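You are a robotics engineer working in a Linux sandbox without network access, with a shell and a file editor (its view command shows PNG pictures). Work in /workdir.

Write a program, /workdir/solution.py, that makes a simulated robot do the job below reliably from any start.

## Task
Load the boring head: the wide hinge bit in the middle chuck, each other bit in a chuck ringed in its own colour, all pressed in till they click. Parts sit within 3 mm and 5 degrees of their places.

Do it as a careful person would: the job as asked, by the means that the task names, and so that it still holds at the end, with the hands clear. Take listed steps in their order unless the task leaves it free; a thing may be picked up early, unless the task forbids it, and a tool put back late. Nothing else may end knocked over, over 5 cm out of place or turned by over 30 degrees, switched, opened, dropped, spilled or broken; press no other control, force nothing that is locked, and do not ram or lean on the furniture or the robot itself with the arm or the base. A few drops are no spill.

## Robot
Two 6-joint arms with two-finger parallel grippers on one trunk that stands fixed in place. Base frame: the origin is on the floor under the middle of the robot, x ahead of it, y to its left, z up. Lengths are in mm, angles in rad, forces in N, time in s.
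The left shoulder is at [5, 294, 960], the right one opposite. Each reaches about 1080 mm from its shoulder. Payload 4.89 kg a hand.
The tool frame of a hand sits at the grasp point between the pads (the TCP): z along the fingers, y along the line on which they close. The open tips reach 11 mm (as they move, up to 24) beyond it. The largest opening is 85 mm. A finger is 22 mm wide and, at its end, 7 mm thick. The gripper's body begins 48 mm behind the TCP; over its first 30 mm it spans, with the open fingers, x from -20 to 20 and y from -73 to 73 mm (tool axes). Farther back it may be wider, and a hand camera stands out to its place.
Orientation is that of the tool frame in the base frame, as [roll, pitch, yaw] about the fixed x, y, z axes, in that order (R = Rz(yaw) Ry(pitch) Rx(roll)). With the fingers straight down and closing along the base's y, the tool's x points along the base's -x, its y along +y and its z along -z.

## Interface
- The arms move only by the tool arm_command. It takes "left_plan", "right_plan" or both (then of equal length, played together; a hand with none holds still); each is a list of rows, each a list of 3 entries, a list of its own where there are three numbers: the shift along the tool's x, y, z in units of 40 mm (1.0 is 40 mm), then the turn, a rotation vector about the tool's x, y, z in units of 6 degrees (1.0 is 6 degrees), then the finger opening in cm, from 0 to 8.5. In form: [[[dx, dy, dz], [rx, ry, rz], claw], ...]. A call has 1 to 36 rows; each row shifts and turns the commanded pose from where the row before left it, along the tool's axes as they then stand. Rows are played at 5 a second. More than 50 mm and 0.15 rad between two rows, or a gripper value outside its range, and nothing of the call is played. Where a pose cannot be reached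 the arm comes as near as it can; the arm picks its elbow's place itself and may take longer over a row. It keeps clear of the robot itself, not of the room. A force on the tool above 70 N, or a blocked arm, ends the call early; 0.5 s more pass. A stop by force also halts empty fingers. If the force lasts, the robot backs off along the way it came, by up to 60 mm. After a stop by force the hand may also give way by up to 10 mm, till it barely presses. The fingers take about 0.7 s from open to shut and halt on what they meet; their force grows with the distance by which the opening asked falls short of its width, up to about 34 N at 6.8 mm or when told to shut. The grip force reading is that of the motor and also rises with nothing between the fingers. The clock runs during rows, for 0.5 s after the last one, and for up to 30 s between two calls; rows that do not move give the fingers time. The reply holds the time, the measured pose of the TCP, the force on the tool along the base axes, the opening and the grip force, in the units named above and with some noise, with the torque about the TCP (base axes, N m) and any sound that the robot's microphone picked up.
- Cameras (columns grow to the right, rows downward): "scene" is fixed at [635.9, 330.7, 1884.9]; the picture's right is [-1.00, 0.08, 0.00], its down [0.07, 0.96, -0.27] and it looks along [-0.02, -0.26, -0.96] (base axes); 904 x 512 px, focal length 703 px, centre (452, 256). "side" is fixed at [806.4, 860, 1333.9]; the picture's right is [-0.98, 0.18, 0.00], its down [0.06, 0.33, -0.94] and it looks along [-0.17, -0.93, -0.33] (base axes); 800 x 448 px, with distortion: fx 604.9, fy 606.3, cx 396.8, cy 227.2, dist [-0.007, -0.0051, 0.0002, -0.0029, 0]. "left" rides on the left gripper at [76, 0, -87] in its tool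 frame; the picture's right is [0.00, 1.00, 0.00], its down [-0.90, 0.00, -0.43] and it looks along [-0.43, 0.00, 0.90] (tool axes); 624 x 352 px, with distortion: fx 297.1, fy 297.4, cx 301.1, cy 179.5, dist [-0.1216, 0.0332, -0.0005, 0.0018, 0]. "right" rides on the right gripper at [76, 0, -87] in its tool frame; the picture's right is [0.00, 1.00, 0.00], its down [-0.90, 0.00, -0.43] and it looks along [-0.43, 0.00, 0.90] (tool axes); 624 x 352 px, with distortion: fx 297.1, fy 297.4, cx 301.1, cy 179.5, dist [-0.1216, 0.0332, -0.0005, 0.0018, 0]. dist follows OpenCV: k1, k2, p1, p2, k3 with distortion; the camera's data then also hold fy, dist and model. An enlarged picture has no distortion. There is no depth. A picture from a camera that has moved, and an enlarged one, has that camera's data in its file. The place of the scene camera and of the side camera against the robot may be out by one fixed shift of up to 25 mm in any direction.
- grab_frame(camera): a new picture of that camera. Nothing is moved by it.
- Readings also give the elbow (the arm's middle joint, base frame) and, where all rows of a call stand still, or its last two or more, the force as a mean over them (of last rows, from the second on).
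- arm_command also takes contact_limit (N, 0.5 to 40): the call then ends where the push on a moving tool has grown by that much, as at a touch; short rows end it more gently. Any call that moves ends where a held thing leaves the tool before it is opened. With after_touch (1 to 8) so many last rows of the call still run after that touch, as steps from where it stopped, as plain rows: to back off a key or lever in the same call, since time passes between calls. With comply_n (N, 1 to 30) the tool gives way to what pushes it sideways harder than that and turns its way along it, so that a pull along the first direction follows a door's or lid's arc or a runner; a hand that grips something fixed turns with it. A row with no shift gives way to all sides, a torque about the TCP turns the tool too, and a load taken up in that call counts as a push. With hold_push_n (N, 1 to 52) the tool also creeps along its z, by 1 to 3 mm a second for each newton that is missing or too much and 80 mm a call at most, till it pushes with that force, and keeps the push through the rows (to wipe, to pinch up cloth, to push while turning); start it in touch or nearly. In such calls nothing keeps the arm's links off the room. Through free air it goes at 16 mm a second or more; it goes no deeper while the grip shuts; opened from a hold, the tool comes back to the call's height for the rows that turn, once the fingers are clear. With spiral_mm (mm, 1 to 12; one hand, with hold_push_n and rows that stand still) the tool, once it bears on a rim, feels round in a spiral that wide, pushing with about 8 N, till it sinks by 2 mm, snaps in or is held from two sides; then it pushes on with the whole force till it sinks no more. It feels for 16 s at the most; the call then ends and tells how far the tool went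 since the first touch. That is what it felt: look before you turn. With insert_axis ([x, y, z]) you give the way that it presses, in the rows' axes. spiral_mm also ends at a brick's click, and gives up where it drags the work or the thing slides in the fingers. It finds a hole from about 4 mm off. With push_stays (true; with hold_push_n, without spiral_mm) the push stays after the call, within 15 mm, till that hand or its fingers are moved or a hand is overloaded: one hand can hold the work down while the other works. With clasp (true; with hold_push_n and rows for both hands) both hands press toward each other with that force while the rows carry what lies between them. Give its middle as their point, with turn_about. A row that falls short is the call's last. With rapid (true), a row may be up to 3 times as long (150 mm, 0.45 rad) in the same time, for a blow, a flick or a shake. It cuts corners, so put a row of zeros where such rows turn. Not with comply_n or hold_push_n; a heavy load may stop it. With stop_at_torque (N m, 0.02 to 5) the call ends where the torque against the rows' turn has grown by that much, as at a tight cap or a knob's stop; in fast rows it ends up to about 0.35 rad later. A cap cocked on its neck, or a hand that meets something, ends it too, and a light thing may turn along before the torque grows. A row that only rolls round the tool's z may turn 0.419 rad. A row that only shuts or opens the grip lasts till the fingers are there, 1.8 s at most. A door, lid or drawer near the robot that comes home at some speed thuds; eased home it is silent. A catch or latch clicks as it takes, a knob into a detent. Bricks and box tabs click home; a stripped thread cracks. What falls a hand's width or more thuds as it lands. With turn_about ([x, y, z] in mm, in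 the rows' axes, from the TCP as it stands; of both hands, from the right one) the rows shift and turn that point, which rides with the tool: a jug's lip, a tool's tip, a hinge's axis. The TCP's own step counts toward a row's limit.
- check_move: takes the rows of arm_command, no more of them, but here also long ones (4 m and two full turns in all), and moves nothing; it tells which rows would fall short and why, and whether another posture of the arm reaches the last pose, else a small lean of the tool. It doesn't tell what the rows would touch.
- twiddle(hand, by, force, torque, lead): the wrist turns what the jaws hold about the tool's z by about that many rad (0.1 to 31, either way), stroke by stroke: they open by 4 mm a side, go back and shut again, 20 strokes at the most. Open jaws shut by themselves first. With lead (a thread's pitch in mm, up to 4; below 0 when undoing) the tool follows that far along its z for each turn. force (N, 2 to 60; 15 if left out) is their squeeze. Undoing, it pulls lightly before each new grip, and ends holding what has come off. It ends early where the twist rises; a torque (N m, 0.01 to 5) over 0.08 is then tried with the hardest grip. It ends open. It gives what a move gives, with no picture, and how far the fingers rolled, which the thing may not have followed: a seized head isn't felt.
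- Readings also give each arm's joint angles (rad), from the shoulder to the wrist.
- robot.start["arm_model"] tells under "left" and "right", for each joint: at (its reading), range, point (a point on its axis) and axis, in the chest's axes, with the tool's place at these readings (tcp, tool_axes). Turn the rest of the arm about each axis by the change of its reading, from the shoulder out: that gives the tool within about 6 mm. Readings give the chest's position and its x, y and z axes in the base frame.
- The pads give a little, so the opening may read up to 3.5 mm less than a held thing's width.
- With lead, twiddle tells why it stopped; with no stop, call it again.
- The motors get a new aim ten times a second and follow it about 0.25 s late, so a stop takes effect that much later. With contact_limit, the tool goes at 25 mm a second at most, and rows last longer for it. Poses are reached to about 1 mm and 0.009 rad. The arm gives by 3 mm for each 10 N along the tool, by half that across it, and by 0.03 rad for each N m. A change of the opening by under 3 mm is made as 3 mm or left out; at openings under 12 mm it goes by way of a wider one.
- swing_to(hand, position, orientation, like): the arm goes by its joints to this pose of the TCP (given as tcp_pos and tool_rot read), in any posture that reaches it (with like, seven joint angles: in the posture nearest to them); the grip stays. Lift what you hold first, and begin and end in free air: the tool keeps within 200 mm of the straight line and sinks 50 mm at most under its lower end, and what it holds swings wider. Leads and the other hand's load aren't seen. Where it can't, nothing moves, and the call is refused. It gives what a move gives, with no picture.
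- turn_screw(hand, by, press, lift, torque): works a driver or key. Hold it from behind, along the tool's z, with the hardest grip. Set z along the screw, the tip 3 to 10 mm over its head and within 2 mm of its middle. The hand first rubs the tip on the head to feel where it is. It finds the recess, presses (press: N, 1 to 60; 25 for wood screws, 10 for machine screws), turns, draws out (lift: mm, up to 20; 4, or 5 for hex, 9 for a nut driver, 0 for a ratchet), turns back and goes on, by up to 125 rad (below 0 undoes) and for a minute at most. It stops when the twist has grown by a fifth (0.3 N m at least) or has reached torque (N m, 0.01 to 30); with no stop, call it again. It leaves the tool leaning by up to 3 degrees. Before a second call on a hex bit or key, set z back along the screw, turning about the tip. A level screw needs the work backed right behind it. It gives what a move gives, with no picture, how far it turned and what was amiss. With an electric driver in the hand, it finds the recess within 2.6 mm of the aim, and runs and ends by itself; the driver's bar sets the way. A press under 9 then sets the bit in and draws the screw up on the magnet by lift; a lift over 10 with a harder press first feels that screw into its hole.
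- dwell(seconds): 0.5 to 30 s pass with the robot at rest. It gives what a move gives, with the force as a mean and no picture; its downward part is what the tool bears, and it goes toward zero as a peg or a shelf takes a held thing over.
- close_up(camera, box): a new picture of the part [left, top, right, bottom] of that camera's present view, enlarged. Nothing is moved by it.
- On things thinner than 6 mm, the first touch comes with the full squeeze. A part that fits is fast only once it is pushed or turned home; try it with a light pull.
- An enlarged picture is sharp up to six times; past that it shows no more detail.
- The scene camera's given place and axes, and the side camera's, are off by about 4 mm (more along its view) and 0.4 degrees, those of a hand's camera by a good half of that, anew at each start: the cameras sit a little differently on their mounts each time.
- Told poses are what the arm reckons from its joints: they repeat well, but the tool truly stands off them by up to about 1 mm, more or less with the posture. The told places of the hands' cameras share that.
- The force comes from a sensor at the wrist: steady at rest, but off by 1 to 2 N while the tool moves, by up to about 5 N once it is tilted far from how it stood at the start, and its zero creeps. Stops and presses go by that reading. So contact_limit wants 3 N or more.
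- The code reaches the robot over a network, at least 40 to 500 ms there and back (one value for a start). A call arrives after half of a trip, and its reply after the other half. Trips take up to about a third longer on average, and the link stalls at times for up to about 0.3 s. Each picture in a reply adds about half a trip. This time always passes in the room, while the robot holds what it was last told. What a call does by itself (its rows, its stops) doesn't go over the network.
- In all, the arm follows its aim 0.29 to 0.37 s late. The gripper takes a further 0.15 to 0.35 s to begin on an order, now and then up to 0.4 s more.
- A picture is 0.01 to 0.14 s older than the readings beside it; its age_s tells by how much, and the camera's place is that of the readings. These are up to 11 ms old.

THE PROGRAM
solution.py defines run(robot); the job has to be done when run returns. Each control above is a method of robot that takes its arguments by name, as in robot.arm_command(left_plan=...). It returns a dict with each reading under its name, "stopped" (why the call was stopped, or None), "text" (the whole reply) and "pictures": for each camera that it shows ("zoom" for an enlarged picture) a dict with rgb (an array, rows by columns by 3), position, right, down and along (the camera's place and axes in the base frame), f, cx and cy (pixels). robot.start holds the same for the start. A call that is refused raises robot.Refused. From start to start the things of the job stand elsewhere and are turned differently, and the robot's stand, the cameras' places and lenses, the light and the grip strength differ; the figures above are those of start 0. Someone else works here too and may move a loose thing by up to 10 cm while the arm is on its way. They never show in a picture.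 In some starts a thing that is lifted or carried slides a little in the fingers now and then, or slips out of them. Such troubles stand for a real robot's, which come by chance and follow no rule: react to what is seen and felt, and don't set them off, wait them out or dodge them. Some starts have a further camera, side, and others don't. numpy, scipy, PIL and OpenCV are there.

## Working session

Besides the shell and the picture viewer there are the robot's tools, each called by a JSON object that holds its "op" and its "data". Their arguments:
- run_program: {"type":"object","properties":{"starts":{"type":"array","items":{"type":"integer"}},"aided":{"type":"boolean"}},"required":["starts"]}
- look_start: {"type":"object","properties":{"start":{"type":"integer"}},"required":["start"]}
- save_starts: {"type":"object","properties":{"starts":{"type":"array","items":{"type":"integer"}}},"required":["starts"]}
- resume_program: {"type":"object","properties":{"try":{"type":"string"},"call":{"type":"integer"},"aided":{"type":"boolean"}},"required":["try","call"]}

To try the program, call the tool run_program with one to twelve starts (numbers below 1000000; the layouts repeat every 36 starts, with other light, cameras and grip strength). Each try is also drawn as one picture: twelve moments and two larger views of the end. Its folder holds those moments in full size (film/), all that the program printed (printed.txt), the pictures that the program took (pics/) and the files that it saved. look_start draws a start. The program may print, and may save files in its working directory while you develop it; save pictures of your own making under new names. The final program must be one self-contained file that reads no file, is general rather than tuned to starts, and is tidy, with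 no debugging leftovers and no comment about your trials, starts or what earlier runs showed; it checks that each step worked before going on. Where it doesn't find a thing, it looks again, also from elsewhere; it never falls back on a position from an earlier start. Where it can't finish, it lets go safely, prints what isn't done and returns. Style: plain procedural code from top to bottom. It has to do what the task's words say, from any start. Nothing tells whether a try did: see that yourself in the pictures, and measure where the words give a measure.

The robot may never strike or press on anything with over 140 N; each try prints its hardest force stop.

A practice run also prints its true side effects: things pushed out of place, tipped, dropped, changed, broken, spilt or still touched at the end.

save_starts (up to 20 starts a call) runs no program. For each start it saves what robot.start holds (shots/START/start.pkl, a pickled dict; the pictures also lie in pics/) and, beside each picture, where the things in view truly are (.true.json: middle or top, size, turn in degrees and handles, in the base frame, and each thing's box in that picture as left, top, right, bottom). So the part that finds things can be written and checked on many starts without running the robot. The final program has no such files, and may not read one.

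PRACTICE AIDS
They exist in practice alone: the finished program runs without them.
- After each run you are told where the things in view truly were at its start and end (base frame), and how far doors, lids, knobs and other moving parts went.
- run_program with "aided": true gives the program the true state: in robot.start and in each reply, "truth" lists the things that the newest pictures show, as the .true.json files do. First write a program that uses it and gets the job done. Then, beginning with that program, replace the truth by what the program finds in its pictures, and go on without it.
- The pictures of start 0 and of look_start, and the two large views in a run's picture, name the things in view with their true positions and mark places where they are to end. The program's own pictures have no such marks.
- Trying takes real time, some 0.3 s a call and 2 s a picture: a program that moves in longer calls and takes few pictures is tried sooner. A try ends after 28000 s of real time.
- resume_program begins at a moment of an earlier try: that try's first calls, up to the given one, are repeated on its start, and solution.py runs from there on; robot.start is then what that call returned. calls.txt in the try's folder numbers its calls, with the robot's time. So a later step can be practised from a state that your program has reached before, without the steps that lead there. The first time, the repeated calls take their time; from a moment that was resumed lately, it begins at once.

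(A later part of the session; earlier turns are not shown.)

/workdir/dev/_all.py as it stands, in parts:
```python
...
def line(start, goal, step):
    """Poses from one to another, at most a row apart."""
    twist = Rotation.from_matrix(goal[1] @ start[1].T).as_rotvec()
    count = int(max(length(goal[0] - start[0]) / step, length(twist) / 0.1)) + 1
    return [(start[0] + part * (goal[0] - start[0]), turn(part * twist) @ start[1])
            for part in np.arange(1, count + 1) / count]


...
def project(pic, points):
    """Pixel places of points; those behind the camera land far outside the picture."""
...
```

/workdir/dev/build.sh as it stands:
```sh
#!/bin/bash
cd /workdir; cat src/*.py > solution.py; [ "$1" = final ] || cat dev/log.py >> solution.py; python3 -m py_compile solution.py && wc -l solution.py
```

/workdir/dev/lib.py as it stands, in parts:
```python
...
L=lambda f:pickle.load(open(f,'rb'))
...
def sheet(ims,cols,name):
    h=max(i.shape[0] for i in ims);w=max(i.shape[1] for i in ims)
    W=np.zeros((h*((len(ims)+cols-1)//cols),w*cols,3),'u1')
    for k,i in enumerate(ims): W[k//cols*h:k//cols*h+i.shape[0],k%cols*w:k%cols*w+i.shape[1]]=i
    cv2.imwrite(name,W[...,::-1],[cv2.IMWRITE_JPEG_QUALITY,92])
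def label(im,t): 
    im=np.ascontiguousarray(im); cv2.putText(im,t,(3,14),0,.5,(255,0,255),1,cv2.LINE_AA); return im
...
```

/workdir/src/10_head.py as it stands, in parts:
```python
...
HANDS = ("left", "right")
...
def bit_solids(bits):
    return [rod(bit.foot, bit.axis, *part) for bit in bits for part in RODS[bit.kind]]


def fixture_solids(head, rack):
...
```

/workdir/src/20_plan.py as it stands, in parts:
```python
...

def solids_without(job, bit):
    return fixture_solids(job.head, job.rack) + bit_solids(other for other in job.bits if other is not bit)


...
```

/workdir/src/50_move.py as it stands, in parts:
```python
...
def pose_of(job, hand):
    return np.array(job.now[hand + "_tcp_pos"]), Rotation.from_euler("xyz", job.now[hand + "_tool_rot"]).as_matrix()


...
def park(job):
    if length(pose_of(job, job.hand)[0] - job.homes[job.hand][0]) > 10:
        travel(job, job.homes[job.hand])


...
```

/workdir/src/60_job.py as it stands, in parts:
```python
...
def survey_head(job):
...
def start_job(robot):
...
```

```bash
cd /workdir; cat src/50_move.py src/60_job.py dev/log.py
```

```text
# ---------------------------------------------------------------- moving

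def pose_of(job, hand):
    return np.array(job.now[hand + "_tcp_pos"]), Rotation.from_euler("xyz", job.now[hand + "_tool_rot"]).as_matrix()


def raised(pose, rise):
    return pose[0] + rise * UP, pose[1]


def backed(pose, back):
    return pose[0] - back * pose[1][:, 2], pose[1]


def in_room(held, pose):
    return make_bit(held.kind, pose[0] + pose[1] @ held.foot, pose[1] @ held.axis)


def in_tool(bit, pose):
    return make_bit(bit.kind, pose[1].T @ (bit.foot - pose[0]), pose[1].T @ bit.axis)


def play(job, poses, rest=1, **options):
    """Move the working hand through these poses, a row for each, and let it rest for some more rows."""
    rows, (position, axes) = [], pose_of(job, job.hand)
    for next_position, next_axes in poses:
        rows.append((axes.T @ (next_position - position) / 40,
                     np.degrees(Rotation.from_matrix(axes.T @ next_axes).as_rotvec()) / 6))
        position, axes = next_position, next_axes
    rows += [(np.zeros(3), np.zeros(3))] * rest
    plan = [[step.tolist(), twist.tolist(), job.openings[job.hand] / 10] for step, twist in rows]
    for first in range(0, len(plan), 36):
        job.now = job.robot.arm_command(**{job.hand + "_plan": plan[first:first + 36]}, **options)
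        if job.now["stopped"]:
            break
    return job.now["stopped"]


def glide(job, goal, step, **options):
    return play(job, line(pose_of(job, job.hand), goal, step), **options)


def set_fingers(job, opening):
    job.openings[job.hand] = float(opening)
    play(job, [], rest=4)


def finger_gap(job):
    return job.now[job.hand + "_gripper_width"]


def check_grip(job):
    if job.grip and abs(finger_gap(job) - job.grip.width) > 3.5:
        raise RuntimeError("the bit is not in the fingers")


def travel(job, goal):
    """Take the working hand, with what it holds, to a pose by a way that is clear of the known things."""
    balls = np.vstack([hand_balls(finger_gap(job)), hand_balls(job.openings[job.hand] or finger_gap(job))]
                      + ([held_balls(job.grip.held)] if job.grip else []))
    for _ in range(2):
        path = route(job, job.hand, pose_of(job, job.hand), goal, balls, solids_without(job, None))
        if path is None:
            raise RuntimeError("no clear way for the hand")
        stopped = play(job, path, rest=0)
        check_grip(job)
        if stopped:
            raise RuntimeError("the hand was stopped on its way: " + stopped)
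        if length(pose_of(job, job.hand)[0] - goal[0]) < 5:
            return
    raise RuntimeError("the hand did not get where it was sent")


def park(job):
    if length(pose_of(job, job.hand)[0] - job.homes[job.hand][0]) > 10:
        travel(job, job.homes[job.hand])


def use_hand(job, hand):
    if hand != job.hand:
        park(job)
        job.hand = hand


# ---------------------------------------------------------------- looking

def moved_camera(pic, position, axes):
    return dict(pic, position=position + axes @ pic["position"],
                **{name: axes @ pic[name] for name in ("right", "down", "along")})


def look(job, camera, points=None, margin=0.0):
    """A new picture, with the camera's place put right: the whole view, or enlarged round some points."""
    view, offset = job.cameras[camera], job.offsets[camera]
    if camera in HANDS:
        pose = pose_of(job, camera)
        view, offset = moved_camera(view, *pose), pose[1] @ offset
    if points is None:
        pic = job.robot.grab_frame(camera=camera)["pictures"][camera]
    else:
        size = np.array(view["rgb"].shape[1::-1])
        pixels = project(view, points[:, None] - offset + margin * np.vstack([np.eye(3), -np.eye(3)])).reshape(-1, 2)
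        half = size * np.clip((np.ptp(pixels, axis=0) / size).max() / 2, 1 / 11, 0.49)
        centre = np.clip((pixels.min(0) + pixels.max(0)) / 2, half, size - half)
        box = np.round(np.r_[centre - half, centre + half]).astype(int).tolist()
        pic = job.robot.close_up(camera=camera, box=box)["pictures"]["zoom"]
    return dict(pic, position=pic["position"] + offset)


def viewpoints(job, hand, point, distance):
    """Poses from which a hand's camera sees a point from above, the best first and each from elsewhere."""
    poses = [poses_holding(make_bit("red", np.array([-10.0, 0, distance]), make_grip("red", 50, slant, 0).held.axis),
                           make_bit("red", point, UP)) for slant in (5, 15, 30, 45)]
    positions, axes = (np.concatenate(part) for part in zip(*poses))
    merits = merit(job, hand, positions, axes, 85, solids_without(job, None), 20)
    chosen = []
    for index in np.argsort(-merits):
        if merits[index] > -np.inf and all(length(positions[index] - other[0]) > 70 for other in chosen):
            chosen.append((positions[index], axes[index]))
    return chosen[:3]


def find_head(job):
    """Find the head roughly with a fixed camera. Returns that camera's picture."""
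    for camera in [name for name in ("scene", "scene", "side") if name in job.cameras]:
        pic = look(job, camera)
        score, *head = search_head(pic, np.array([750.0, 0, 0]), 400, BENCH_GUESS)
        if score > 0.75:
            job.head = tuple(head)
            return pic
    raise RuntimeError("the boring head is not to be seen")


def measure_head(job, hand):
    """Put a hand's camera right by the hand's own fingers, and measure the head with it."""
    use_hand(job, hand)
    job.openings[hand] = 85.0
    for viewpoint in viewpoints(job, hand, job.head[0], 150):
        travel(job, viewpoint)
        pic, pose = look(job, hand), pose_of(job, hand)
        position, share = fit_fingers(pic, pose, 85.0)
        if share > 0.7:
            job.offsets[hand] = job.offsets[hand] + pose[1].T @ (pose[0] - position)
            pic = look(job, hand, row_of(*job.head, 2, 200), 45)
            score, *head = search_head(pic, job.head[0], 150, job.head[0][2] - CHUCK_HEIGHT)
            head, share = fit_head([pic], head, 5)
            if score > 0.7 and share > 0.6:
                return head, pic
    raise RuntimeError("the chucks are not to be seen from the %s hand" % hand)


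def ring_colours(pic, head):
    """For each chuck, the kind of bit that belongs in it."""
    kinds = []
    for chuck in row_of(*head, CHUCKS, CHUCK_PITCH):
        facing = heading_of(pic["position"] - chuck) + np.radians(np.arange(-80, 81, 10.0))
        ring = chuck + 11.5 * level(facing) - np.array([3, 5, 7])[:, None, None] * UP
        kinds.append("red" if np.mean(redness(sample(np.float32(pic["rgb"]), project(pic, ring))) > 0.25) > 0.3 else "black")
    kinds[CHUCKS // 2] = "hinge"
    return kinds


def survey_head(job):
    find_head(job)
    rough = job.head
    seen, share = fit_head([look(job, "scene", row_of(*rough, 2, 200), 25)], rough, 12)
    heads, pics = zip(*(measure_head(job, hand) for hand in HANDS))
    middle, heading = heads[-1]
    job.head = middle, heading + np.pi * (level(heading) @ (middle - job.bases["right"]) < 0)
    job.offsets["scene"] = job.offsets["scene"] + middle - seen[0]
    job.rings = ring_colours(pics[0], job.head)


def bench_of(job):
    return job.head[0][2] - CHUCK_HEIGHT


def survey_rack(job):
    """Find the rack and the bits that stand in it."""
    park(job)
    pic = look(job, "scene")
    score, *rack = search_rack(pic, job.head[0], 380, bench_of(job))
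    if score < 0.6:
        raise RuntimeError("the rack is not to be seen")
    job.rack = tuple(rack)
    pic = look(job, "scene", row_of(*job.rack, 2, 300), 45)
    points, bit, hole, red = slot_responses(pic, job.rack[0], 170, bench_of(job))
    score, *rack = best_row(np.maximum(bit, hole), points, SLOTS, SLOT_PITCH)
    job.rack = tuple(rack)
    job.bits = [bit for bit in job.bits if bit in job.seated.values()]
    for slot in row_of(*job.rack, SLOTS, SLOT_PITCH):
        near = length(points - slot) < 4
        if bit[near].max() > 0.6:
            job.bits.append(make_bit("red" if red[near].max() > 0.25 else "black", slot - SHANK * UP, UP))


def lying_twists(bit, reach):
    return [shift(reach * level(0.0)), shift(reach * level(np.pi / 2)), shift(2.5 * UP),
            swing(UP, 1.3 * reach), swing(unit(np.cross(UP, bit.axis)), 4)]


def find_lying(job, kind):
    """Find a bit that lies on the bench."""
    park(job)
    points = grid((job.head[0] + job.rack[0]) / 2, 330, bench_of(job))
    for _, bit in search_lying(look(job, "scene"), kind, points, solids_without(job, None), 4):
        bit, share = fit_bit([look(job, "scene", ends_of(bit), 30)], bit, lying_twists(bit, 5))
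        if share > 0.45:
            job.bits.append(bit)
            return bit
    raise RuntimeError("no %s bit is to be seen" % kind)


# ---------------------------------------------------------------- handling the bits

def pick(job, bit, plan):
    """Look at a bit from close by, take it as planned and lift it."""
    use_hand(job, plan.hand)
    job.openings[job.hand] = plan.pick.opening + 25
    position, axes = plan.pick.pose
    travel(job, backed(plan.pick.pose, min((bench_of(job) + 125 - position[2]) / -axes[2, 2], 110)))
    pic = look(job, job.hand, ends_of(bit), 25)
    standing = bit.axis[2] > 0.7
    twists = [shift(6 * level(0.0)), shift(6 * level(np.pi / 2))] if standing else lying_twists(bit, 5)
    seen, share = fit_bit([pic], bit, twists)
    if share < 0.45:
        raise RuntimeError("the %s bit is not where it was" % bit.kind)
    axes = turn_onto(bit.axis, seen.axis) @ axes
    goal = seen.foot - axes @ plan.grip.held.foot, axes
    job.openings[job.hand] = plan.pick.opening
    stopped = glide(job, backed(goal, 45), 25) or glide(job, goal, 6, contact_limit=6)
    if stopped:
        raise RuntimeError("the fingers met something on their way to the bit")
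    job.bits.remove(bit)
    job.grip = SimpleNamespace(held=plan.grip.held, width=plan.grip.width)
    set_fingers(job, 0)
    check_grip(job)
    glide(job, raised(pose_of(job, job.hand), 30 if standing else 20), 8)
    check_grip(job)


def measure_grip(job):
    """See how the bit sits in the fingers."""
    pose = pose_of(job, job.hand)
    bit = in_room(job.grip.held, pose)
    pic = look(job, job.hand, ends_of(bit), 16)
    closing = pose[1][:, 1]
    across = np.cross(closing, bit.axis)
    twists = [shift(5 * bit.axis), shift(3 * across), shift(closing), swing(closing, 6), swing(across, 1.5)]
    seen, share = fit_bit([pic], bit, twists, pivot=72 if bit.kind == "hinge" else 55)
    job.grip.held = in_tool(seen, pose)
    return share


def let_go(job, opening, bit):
    job.grip = None
    set_fingers(job, opening)
    glide(job, backed(pose_of(job, job.hand), 40), 12)
    job.bits.append(bit)


def seat(job, chuck):
    """Put the held bit in a chuck and press it till it clicks."""
    target = seat_of(job, job.grip.held.kind, chuck)
    solids = solids_without(job, None)
    for _ in range(4):
        hold = best_hold(job, job.hand, job.grip, target, solids, 45)
        if hold.merit == -np.inf:
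            raise RuntimeError("the chuck cannot be reached with the bit as it is held")
        travel(job, raised(hold.pose, SHANK + 20))
        measure_grip(job)
        axes = pose_of(job, job.hand)[1]
        axes = turn_onto(axes @ job.grip.held.axis, UP) @ axes
        goal = target.foot - axes @ job.grip.held.foot, axes
        glide(job, raised(goal, SHANK + 12), 10)
        glide(job, raised(goal, SHANK + 3), 5)
        check_grip(job)
        play(job, [], rest=5, hold_push_n=28, spiral_mm=5, insert_axis=(axes.T @ -UP).tolist())
        if "snap" in job.now["text"]:
            let_go(job, hold.opening, target)
            job.seated[chuck] = target
            return
        glide(job, raised(pose_of(job, job.hand), SHANK + 10), 8)
    raise RuntimeError("the bit did not click in")


def lay_down(job, target, hold):
    """Lower the held bit till the bench takes it."""
    travel(job, raised(hold.pose, 20))
    if not glide(job, raised(hold.pose, -6), 2, contact_limit=3):
        raise RuntimeError("the bench was not felt under the bit")
    let_go(job, hold.opening, target)


def load(job, chuck):
    kind = job.rings[chuck]
    loose = [bit for bit in job.bits if bit.kind == kind and bit not in job.seated.values()]
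    bit = min(loose, key=lambda bit: length(bit.foot - job.bases["right"])) if loose else find_lying(job, kind)
    options = loading_options(job, bit, chuck)
    plan = plan_loading(job, bit, options, solids_without(job, bit))
    if bit.axis[2] < 0.7 and (plan is None or plan.merit < -13):
        park(job)
        shifting = plan_shifting(job, bit, options, free_places(look(job, "scene"), bit, job.head, solids_without(job, bit)))
        if shifting:
            pick(job, bit, shifting)
            lay_down(job, shifting.target, shifting.place)
            bit = shifting.target
            plan = plan_loading(job, bit, options, solids_without(job, bit))
    if plan is None:
        raise RuntimeError("there is no way to take the %s bit" % kind)
    pick(job, bit, plan)
    seat(job, chuck)


def start_job(robot):
    start = robot.start
    job = SimpleNamespace(robot=robot, now=start, hand="left", grip=None, head=None, rack=None, rings=[], bits=[],
                          seated={}, cameras=dict(start["pictures"]), homes={}, bases={}, openings={})
    job.offsets = {camera: np.zeros(3) for camera in job.cameras}
    for hand in HANDS:
        position, axes = job.homes[hand] = pose_of(job, hand)
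        job.cameras[hand] = moved_camera(job.cameras[hand], -axes.T @ position, axes.T)
        job.bases[hand] = np.add(start["chest position"], start["arm_model"][hand]["point"][0])
        job.openings[hand] = 85.0
    return job


def run(robot):
    job = start_job(robot)
    survey_head(job)
    survey_rack(job)
    for chuck in (6, 5, 4, 2, 1, 0, 3):
        for _ in range(3):
            try:
                load(job, chuck)
                break
            except RuntimeError as trouble:
                print("trouble:", trouble)
                if job.grip and abs(finger_gap(job) - job.grip.width) < 3.5:
                    return
                job.grip = None
                glide(job, backed(pose_of(job, job.hand), 50), 15)
                job.openings[job.hand] = 40.0
                survey_rack(job)
    park(job)


# ======== practice logging (not part of the final program)
import time as _time, pickle as _pickle, traceback as _tb
np.set_printoptions(suppress=True, precision=1, linewidth=220)
_S = SimpleNamespace(job=None, truth=[], n=0, t0=_time.time())
def _desc(R): return 'az%.0f/t%.0f' % (np.degrees(heading_of(R[:, 2])), np.degrees(np.arccos(np.clip(-R[2, 2], -1, 1))))
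def _wrap(name, after=None, before=None):
    f = globals()[name]
    def g(*a, **k):
        if before: before(*a, **k)
        r = f(*a, **k)
        if after: after(r, *a, **k)
        return r
    globals()[name] = g
class _Robot:
    def __init__(s, r): s.r = r; s.start = r.start; s.Refused = r.Refused
    def __getattr__(s, n):
        f = getattr(s.r, n)
        def g(**k):
            r = f(**k); _S.n += 1
            if r.get('truth'): _S.truth = r['truth']
            return r
        return g
def _near(c):
    T = [t for t in _S.truth if 'bit' in t['name'] and 'block' not in t['name']]
    if not T: return ''
    t = min(T, key=lambda t: length(c - t['centre']))
    return 'TRUTH %s err %s tilt %s' % (t['name'][:5], c - t['centre'], t['tilt'])
def _play(r, job, poses, rest=1, **o):
    h = job.hand; p, R = pose_of(job, h); n = job.now
    extra = ' | '.join(l for l in n['text'].split('\n') if not l.startswith(('chest', 'left_', 'right_', 'time_s', 'left joints', 'right joints')))
    print('   #%d t%.0f %s rows %d at %s %s err %s F %s w %.1f/%.0f %s %s' % (_S.n, n['time_s'], h[0], len(poses), p, _desc(R), (p - poses[-1][0]) if poses else '', np.array(n[h + '_force']), n[h + '_gripper_width'], n[h + '_finger_force'], ','.join(o), extra), flush=True)
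def _look(r, job, camera, *a, **k):
    r['n'] = _S.n
    _pickle.dump(dict(r, rgb=cv2.imencode('.png', r['rgb'])[1], truth=_S.truth, pose=pose_of(job, job.hand), hand=job.hand, gap=finger_gap(job)), open('p%03d.pkl' % _S.n, 'wb'))
def _save(pic, pts, tag, old=None):
    im = pic['rgb'].copy()
    for P, col in ((old, (0, 120, 255)), (pts, (0, 255, 0))):
        if P is not None:
            for u in project(pic, P):
                if np.abs(u).max() < 5000: cv2.circle(im, np.round(u * 16).astype(int).tolist(), 10, col, -1, cv2.LINE_AA, 4)
    cv2.putText(im, '%d %s' % (pic['n'], tag), (3, 14), 0, .5, (255, 0, 255), 1, cv2.LINE_AA)
    cv2.imwrite('f%03d.jpg' % pic['n'], im[..., ::-1])
def _fit_bit(r, pics, bit, twists, **k):
    b, sh = r; e = pics[0]['position']
    _pickle.dump((bit, twists, k, b, sh), open('b%03d.pkl' % pics[0]['n'], 'wb'))
    print('   fit #%d %s share %.2f foot %s moved %s turned %.1f head %.0f slope %.1f %s' % (pics[0]['n'], b.kind, sh, b.foot, b.foot - bit.foot, np.degrees(np.arccos(min(1, b.axis @ bit.axis))), np.degrees(heading_of(b.axis)), np.degrees(np.arcsin(np.clip(b.axis[2],-1,1))), _near(b.foot + 39.3 * b.axis)))
    _save(pics[0], bit_outline(b.kind, b.foot, b.axis, e)[0], '%s %.2f' % (b.kind, sh), bit_outline(b.kind, bit.foot, bit.axis, e)[0][::4])
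def _fit_head(r, pics, *a):
    print('   head #%d' % pics[0]['n'], r[0][0], '%.2f share %.2f' % (np.degrees(r[0][1]), r[1]))
    _save(pics[0], circles(row_of(*r[0], 7, 32), BORE)[0], 'head %.2f' % r[1])
def _plan(r, job, bit, *a):
    if r and bit.__dict__.get('kind') and (len(a) and not _S.__dict__.get('quiet')):
        print('PLAN %s w%.0f axis %s pick %s %.1f total %.1f' % (r.hand, r.grip.width, r.grip.held.axis, _desc(r.pick.pose[1]), r.pick.merit, r.merit), 'to %s h%.0f' % (r.target.foot, np.degrees(heading_of(r.target.axis))) if hasattr(r, 'target') else '')
def _quiet(*a): _S.quiet = True
def _loud(r, *a): _S.quiet = False; _plan(r, *a)
_wrap('play', _play); _wrap('look', _look); _wrap('fit_bit', _fit_bit); _wrap('fit_head', _fit_head)
_wrap('plan_loading', _plan); _wrap('plan_shifting', _loud, _quiet)
_wrap('fit_fingers', lambda r, pic, pose, w: print('   fingers #%d' % pic['n'], pose[1].T @ (pose[0] - r[0]), '%.2f' % r[1]))
_wrap('survey_head', lambda r, job: print('HEAD', job.head, job.rings, job.offsets))
_wrap('survey_rack', lambda r, job: print('RACK', job.rack, [(b.kind, b.foot) for b in job.bits]))
_wrap('load', before=lambda job, c: print('LOAD', c, 'call', _S.n, 'real %.0f' % (_time.time() - _S.t0)))
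_wrap('search_lying', lambda r, *a: print('   lying', [(round(s, 2), b.foot) for s, b in r]))
_run = run
def run(robot):
    try: _run(_Robot(robot))
    except Exception: print('CRASH', _tb.format_exc())
    print('END calls', _S.n, 'real %.0f' % (_time.time() - _S.t0))
```

```bash
cd /workdir; ls runs; tail -n 40 runs/009_start1/printed.txt | cut -c1-330; tail -n 22 runs/009_start1/calls.txt; cat dev/lib.py dev/t8.py dev/t9.py
```

```text
002_start1
004_start0
005_start0
006_start0
007_start0
008_start1
009_start1
   #68 t158 r rows 8 at [739.3 126.2 978.5] az50/t30 err [ 0.4 -0.6 -0.3] F [ 0.5 -0.9  1. ] w 21.6/0 contact_limit 
   #69 t160 r rows 0 at [739.3 126.2 978.4] az50/t30 err  F [ 0.6 -0.9  0.9] w 7.9/25  
   #70 t163 r rows 4 at [ 739.5  126.1 1008.6] az50/t30 err [ 0.2 -0.1  0.2] F [ 0.1 -0.8 -0.4] w 7.9/25  
   #71 t167 r rows 15 at [ 698.8  -90.3 1076. ] az35/t30 err [-0.1  0.7  0.2] F [-0.1 -0.7  0. ] w 7.9/24  
   fit #72 black share 0.77 foot [ 704.2  -86.6 1008. ] moved [-0.3 -0.2  0.1] turned 0.5 head 53 slope 89.3 TRUTH black err [1.5 0.8 0.3] tilt 0
   #73 t169 r rows 1 at [ 698.6  -91.8 1067.6] az35/t31 err [-0.3 -0.6 -0. ] F [-0.1 -0.4  0.7] w 7.9/25  
   #74 t170 r rows 2 at [ 699.4  -90.8 1058.7] az35/t30 err [0.5 0.4 0.1] F [ 0.  -0.8  0. ] w 7.9/24  
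   #75 t175 r rows 0 at [ 699.   -90.9 1033.6] az35/t31 err  F [-0.1 -0.5  2.7] w 7.9/25 hold_push_n,spiral_mm,insert_axis the right tool went since the first touch: [0.0, 0.1, -14.2] | heard: snap | stopped in row 5 (right hand): it sank and bears again, or is held from two sides; the commanded pose is now the measured one
   #76 t177 r rows 0 at [ 699.   -90.8 1033.6] az35/t31 err  F [-0.4 -0.6  0.5] w 22.0/0  
   #77 t180 r rows 4 at [ 682.7 -102.6 1067.5] az35/t31 err [ 0.8  0.1 -0.2] F [ 0.3 -0.2  0.1] w 22.0/0  
LOAD 0 call 77 real 201
PLAN right w8 axis [-0.5  0.  -0.9] pick az30/t30 -2.8 total -5.6 
   #78 t184 r rows 15 at [ 680.9   80.1 1025.8] az30/t30 err [-0.2 -0.4  0.1] F [0.  0.1 0.6] w 46.8/0  
   fit #79 red share 0.53 foot [712.2  98.1 910.7] moved [1.4 0.5 0. ] turned 0.0 head 0 slope 90.0 TRUTH red d err [1.2 1.1 1. ] tilt 0
   #80 t187 r rows 1 at [ 686.3   83.5 1017.7] az30/t30 err [-0.2  0.2 -0.1] F [ 0.1 -0.6 -0.1] w 22.0/0  
   #81 t190 r rows 8 at [705.9  94.7 979. ] az31/t30 err [-0.   0.2  0.2] F [-0.3 -0.7  0.5] w 22.0/0 contact_limit 
   #82 t192 r rows 0 at [705.9  94.6 979. ] az30/t30 err  F [-0.2 -0.7  0.6] w 7.6/25  
   #83 t194 r rows 4 at [ 705.8   94.6 1008.1] az31/t30 err [-0.1  0.  -0.9] F [ 0.2 -0.8 -0.8] w 7.6/25  
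   #84 t198 r rows 15 at [ 675.5 -113.4 1077.4] az34/t30 err [-0.8  0.2  1.6] F [ 0.3 -0.9 -0.1] w 7.6/25  
   fit #85 red share 0.80 foot [ 681.7 -109.7 1008.7] moved [ 0.1 -0.1 -0.6] turned 0.8 head 53 slope 89.0 TRUTH red d err [1.1 0.8 0. ] tilt 0
   #86 t200 r rows 1 at [ 675.  -114.4 1068. ] az35/t31 err [-0.3 -0.3 -0.3] F [ 0.1 -1.1  0.4] w 7.6/25  
   #87 t202 r rows 2 at [ 675.8 -113.6 1059.3] az35/t31 err [0.5 0.5 0. ] F [ 0.1 -0.5  0.6] w 7.6/25  
   #88 t207 r rows 0 at [ 676.1 -114.  1033.5] az35/t32 err  F [ 0.2 -1.   2.3] w 7.6/25 hold_push_n,spiral_mm,insert_axis the right tool went since the first touch: [0.3, 0.0, -14.5] | heard: snap | stopped in row 5 (right hand): it sank and bears again, or is held from two sides; the commanded pose is now the measured one
   #89 t209 r rows 0 at [ 676.1 -114.  1033.6] az35/t32 err  F [-0.1 -0.4  0.4] w 21.6/0  
   #90 t211 r rows 4 at [ 659.2 -126.3 1067.1] az35/t32 err [ 0.5 -0.2 -0.4] F [ 0.2 -0.8 -0.2] w 21.6/0  
LOAD 3 call 90 real 235
   #91 t215 r rows 13 at [ 511.5 -228.2 1217.4] az90/t0 err [-0.3  0.1 -0.3] F [-0.6  0.8  0.5] w 21.6/0  
   lying [(0.82, array([861.3,  60.7, 905.4])), (0.82, array([ 551.2, -150.6,  905.4])), (0.81, array([ 539.9, -233.1,  905.4])), (0.75, array([811.9, 127.8, 905.4]))]
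   fit #93 hinge share 0.59 foot [862.8  58.4 909.3] moved [ 1.5 -2.3  3.9] turned 6.4 head 128 slope 5.6 TRUTH hinge err [ 0.7  2.3 -1.8] tilt 84
PLAN left w35 axis [-0.8  0.  -0.6] pick az-55/t34 -6.5 total -11.8 
   #94 t225 l rows 27 at [ 779.   171.6 1017.9] az-55/t34 err [ 0.2 -0.3 -0.1] F [ 1.1 -0.5 -0.6] w 74.5/0  
   fit #95 hinge share 0.69 foot [862.2  56.1 909.1] moved [-0.6 -2.3 -0.2] turned 1.2 head 128 slope 4.5 TRUTH hinge err [ 0.3  0.2 -2.9] tilt 84
   #96 t227 l rows 3 at [798.5 141.  962.3] az-55/t36 err [-0.7  0.2  0.4] F [ 0.8 -0.2 -0.9] w 49.3/0  
   #97 t230 l rows 8 at [814.3 119.8 925.2] az-56/t36 err [ 0.2  0.5 -0.1] F [ 0.9 -0.6 -0.9] w 49.3/0 contact_limit 
   #98 t233 l rows 0 at [814.4 120.2 926. ] az-55/t36 err  F [ 1.5 -1.2  1.7] w 34.9/25  
   #99 t235 l rows 3 at [814.7 119.7 945.1] az-56/t36 err [ 0.3 -0.5 -0.9] F [ 1.1 -0.3 -2.2] w 34.9/25  
   #100 t243 l rows 35 at [ 741.4  -46.9 1138.3] az30/t50 err [ 0.1 -0.3 50.2] F [-1.8  1.4 -2.8] w 34.9/24  left hand out of reach, approached as far as the arm can: row 32 (row 32: the arm would meet the other arm; short by 16.0 mm and 0.0 rad)
   #101 t244 l rows 7 at [ 741.4  -46.8 1138.3] az30/t50 err [ 0.1 -0.2 50.2] F [-1.9  1.6 -2.9] w 34.9/25  left hand out of reach, approached as far as the arm can: row 3 (row 3: the arm would meet the other arm; short by 25.0 mm and 0.0 rad)
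trouble: the hand did not get where it was sent
END calls 101 real 268
80 186.8 s arm_command
81 189.8 s arm_command
82 192.2 s arm_command
83 194.3 s arm_command
84 198.4 s arm_command
85 198.8 s close_up
86 200.5 s arm_command
87 202.1 s arm_command
88 206.7 s arm_command
89 208.9 s arm_command
90 211.0 s arm_command
91 214.6 s arm_command
92 214.9 s grab_frame
93 217.0 s close_up
94 224.6 s arm_command
95 225.0 s close_up
96 227.2 s arm_command
97 230.2 s arm_command
98 232.7 s arm_command
99 234.6 s arm_command
100 242.6 s arm_command
101 244.2 s arm_command
import glob, pickle, json, time, sys
src=''.join(open(f).read() for f in sorted(glob.glob('/workdir/src/*.py')))
open('/workdir/dev/_all.py','w').write(src)
exec(compile(src,'/workdir/dev/_all.py','exec'))
np.set_printoptions(suppress=True,precision=2,linewidth=200)
L=lambda f:pickle.load(open(f,'rb'))
def truth(s):
    th={}
    for f in glob.glob(f'/workdir/shots/{s}/pics/*.true.json'):
        for t in json.load(open(f))['things']: th[(t['name'],tuple(t['centre']))]=t
    return list(th.values())
def pose_r(r,h): return np.array(r[h+'_tcp_pos'],float), Rotation.from_euler('xyz',r[h+'_tool_rot']).as_matrix()
def draw(pic,pts,col=(0,255,0),im=None,k=1):
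    if im is None: im=cv2.resize(pic['rgb'],None,fx=k,fy=k,interpolation=cv2.INTER_CUBIC)
    for u in project(pic,pts):
        if np.abs(u).max()<5000: cv2.circle(im,(np.round(((u+.5)*k-.5)*16).astype(int)).tolist(),10,col,-1,cv2.LINE_AA,4)
    return im
def sheet(ims,cols,name):
    h=max(i.shape[0] for i in ims);w=max(i.shape[1] for i in ims)
    W=np.zeros((h*((len(ims)+cols-1)//cols),w*cols,3),'u1')
    for k,i in enumerate(ims): W[k//cols*h:k//cols*h+i.shape[0],k%cols*w:k%cols*w+i.shape[1]]=i
    cv2.imwrite(name,W[...,::-1],[cv2.IMWRITE_JPEG_QUALITY,92])
def label(im,t): 
    im=np.ascontiguousarray(im); cv2.putText(im,t,(3,14),0,.5,(255,0,255),1,cv2.LINE_AA); return im
def P(run,n):
    p=L(glob.glob(f'/workdir/runs/{run:03d}_*/p{n:03d}.pkl')[0]); p['rgb']=cv2.imdecode(p['rgb'],1); return p
exec(open('/workdir/dev/lib.py').read())
C=L('dev/coarse.pkl'); Hn=L('dev/hinge.pkl')
def world(s):
    h,r,off=C[s]; off=np.r_[off[:2],0]
    def far(a): return a if np.cos(a-np.pi/4)>0 else a+np.pi
    job=SimpleNamespace(bases={'left':np.array([60,420,960.]),'right':np.array([60,-420,960.])},head=(h[1]+off,far(h[2])),rack=(r[1]+off,far(r[2])),hand='right')
    job.bits=[make_bit(k,x-20*UP,UP) for k,x in zip('red black red red red black'.split(),row_of(*job.rack,7,46))]
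    job.bits.append(make_bit('hinge',*Hn[s])); return job
def desc(R): return '%.0f/%.0f'%(np.degrees(heading_of(R[:,2])),np.degrees(np.arccos(-R[2,2])))
if __name__=='__main__':
  for s in range(36):
    job=world(s); t=time.time(); out=[]
    for b,c in zip(job.bits,[6,5,4,2,0,1,3]):
        pass
    for i,c in [(0,6),(1,5),(2,4),(3,2),(5,1),(4,0),(6,3)]:
        b=job.bits[i]; O=loading_options(job,b,c); p=plan_loading(job,b,O,solids_without(job,b))
        if p: out.append('%s%d %s %.1f'%(p.hand[0],p.grip.slant,desc(p.pick.pose[1]),p.merit)); job.hand=p.hand
        else: out.append('NONE')
        if c==3: out.append('h %.0f '%np.degrees(heading_of(b.axis))+str([(o[0][0],o[1].slant) for o in O]).replace("'","").replace(', ','').replace('(','').replace(')',' '))
        st=seat_of(job,b.kind,c); b.foot,b.axis=st.foot,st.axis
    print(s,' | '.join(out),'t %.1f'%(time.time()-t),flush=True)
__name__='x'; exec(open('/workdir/dev/t8.py').read())
ims=[]
for s in (map(int,sys.argv[1:]) if sys.argv[1:] else range(36)):
    job=world(s); t=time.time()
    for i,c in [(0,6),(1,5),(2,4),(3,2),(5,1),(4,0)]:
        b=job.bits[i]; st=seat_of(job,b.kind,c); b.foot,b.axis=st.foot,st.axis
    b=job.bits[6]; O=loading_options(job,b,3); p=plan_loading(job,b,O,solids_without(job,b))
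    pic=L(f'shots/{s}/start.pkl')['pictures']['scene']; pic=dict(pic,position=pic['position']+np.r_[C[s][2][:2],0])
    T=free_places(pic,b,job.head,solids_without(job,b)); t1=time.time()-t
    q=plan_shifting(job,b,O,T)
    im=pic['rgb'].copy()
    for x in T: cv2.line(im,*[project(pic,x.foot+k*x.axis).astype(int).tolist() for k in (0,78)],(0,0,255),1)
    msg='direct %.1f'%p.merit if p else 'direct none'
    if q:
        draw(pic,bit_outline('hinge',q.target.foot,q.target.axis,pic['position'])[0][::2],im=im); l=plan_loading(job,q.target,O,solids_without(job,b))
        msg+=' | %s w%d b%d flip%d pick %s %.1f o%d place %s %.1f h %.0f->%.0f load %s'%(q.hand,q.grip.width,q.grip.slant,q.grip.held.axis[0]>0,desc(q.pick.pose[1]),q.pick.merit,q.pick.opening,desc(q.place.pose[1]),q.place.merit,np.degrees(heading_of(b.axis)),np.degrees(heading_of(q.target.axis)),l and '%s%d %.1f'%(l.hand,l.grip.slant,l.merit))
    else: msg+=' | NO SHIFT'
    print(s,len(T),msg,'t %.1f %.1f'%(t1,time.time()-t),flush=True)
    u=project(pic,job.head[0]/2+b.foot/2).astype(int); im=np.pad(im,((200,200),(200,200),(0,0))); ims.append(label(im[u[1]+40:u[1]+360,u[0]+40:u[0]+360],str(s)))
sheet(ims,6,'dev/m.jpg')
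```

View /workdir/start0/pics/000_scene.png

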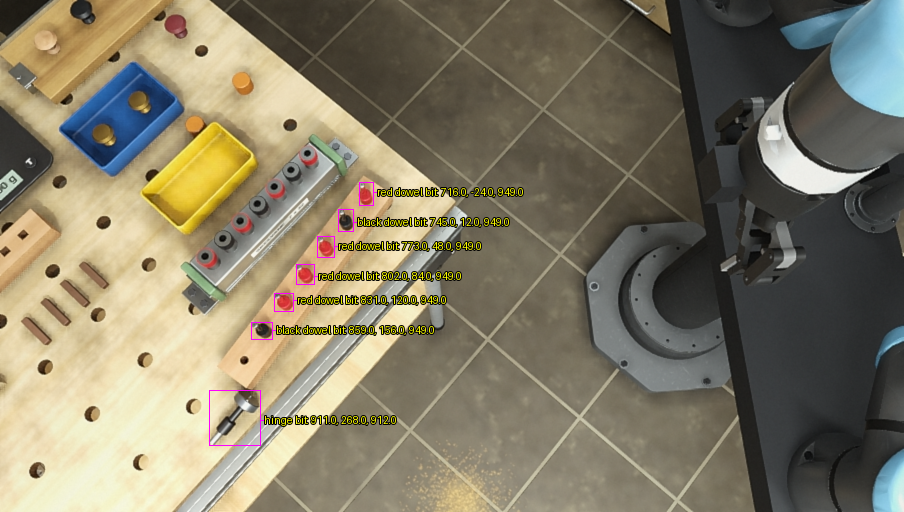

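```bash
cd /workdir; cat > dev/t11.py <<'E'
exec(open('/workdir/dev/lib.py').read())
ims=[];ims2=[]
for s in range(36):
    st=L(f'shots/{s}/start.pkl'); 
    for c,o in (('scene',ims),('side',ims2)):
        if c in st['pictures']:
            p=st['pictures'][c]; im=p['rgb'].copy()
            for y in (450,-450):
                u=project(p,np.array([[400,y,1260.],[400,y,900.]])).astype(int); cv2.line(im,u[0].tolist(),u[1].tolist(),(0,255,0),3)
            o.append(label(cv2.resize(im,(330,186),interpolation=cv2.INTER_AREA),str(s)))
sheet(ims,6,'dev/m.jpg'); sheet(ims2,5,'dev/m2.jpg')
E
python3 dev/t11.py
```

```text
(no output)
```

View /workdir/dev/m.jpg

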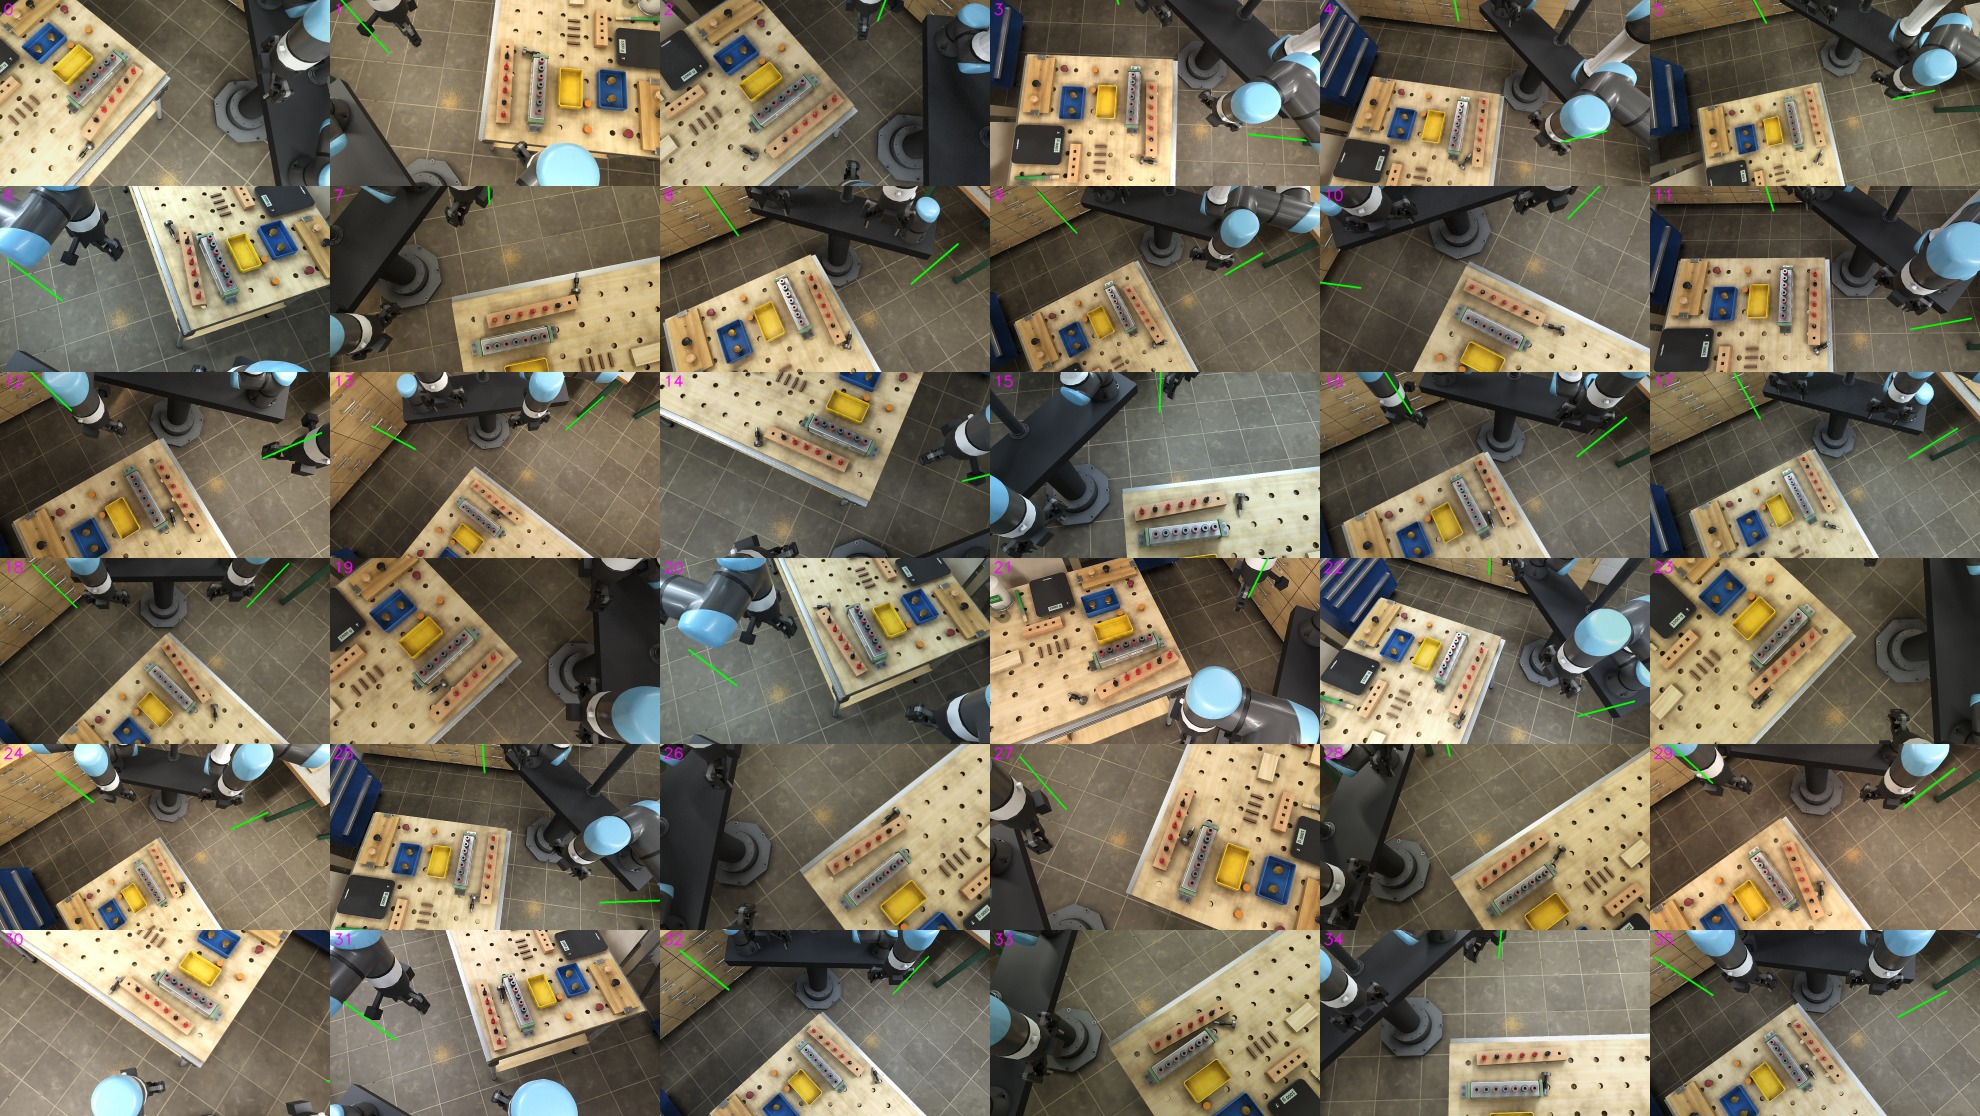

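View /workdir/dev/m2.jpg

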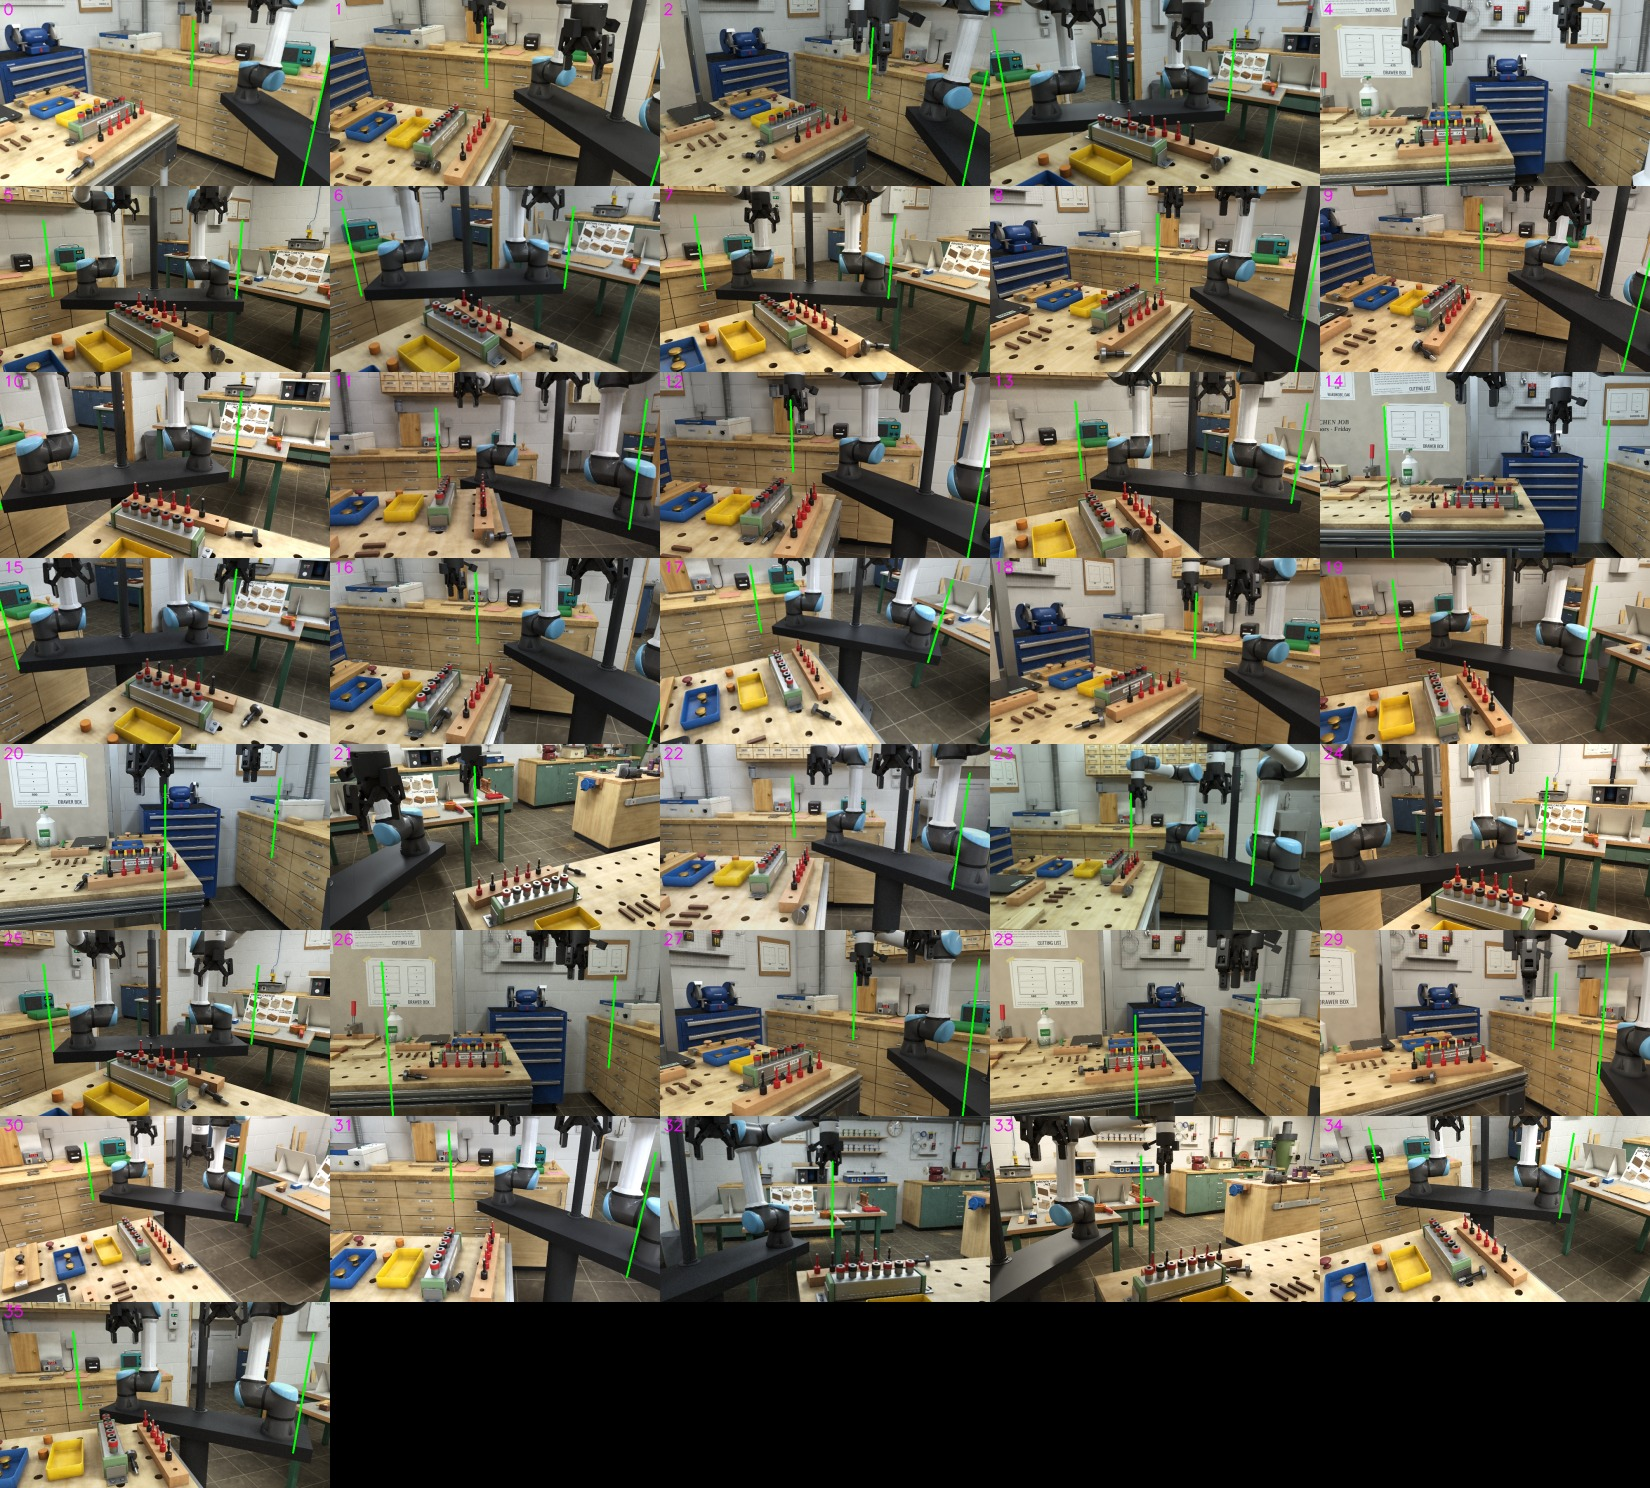

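```bash
cd /workdir; python3 - <<'E'
import re
s=open('src/60_job.py').read()
s=s.replace('''        position, axes = job.homes[hand] = pose_of(job, hand)
''','''        position, axes = pose_of(job, hand)
''').replace('''        job.openings[hand] = 85.0
    return job''','''        job.homes[hand] = job.bases[hand] * (1, 1.07, 1) + (340, 0, 300), np.diag([-1.0, 1.0, -1.0])
        job.openings[hand] = 85.0
    return job''').replace('''    job = start_job(robot)
    survey_head(job)''','''    job = start_job(robot)
    for hand in HANDS[::-1]:
        job.hand = hand
        park(job)
    survey_head(job)''')
open('src/60_job.py','w').write(s)
s=open('src/50_move.py').read()
s=s.replace('''def solids_without''','''def solids_without''')
open('src/50_move.py','w').write(s)
s=open('src/20_plan.py').read()
s=s.replace('''    return fixture_solids(job.head, job.rack) + bit_solids(other for other in job.bits if other is not bit)''','''    return fixture_solids(job.head, job.rack) + bit_solids(other for other in job.bits if other is not bit) if job.head else []''')
open('src/20_plan.py','w').write(s)
E
dev/build.sh
```

```text
1098 solution.py
```

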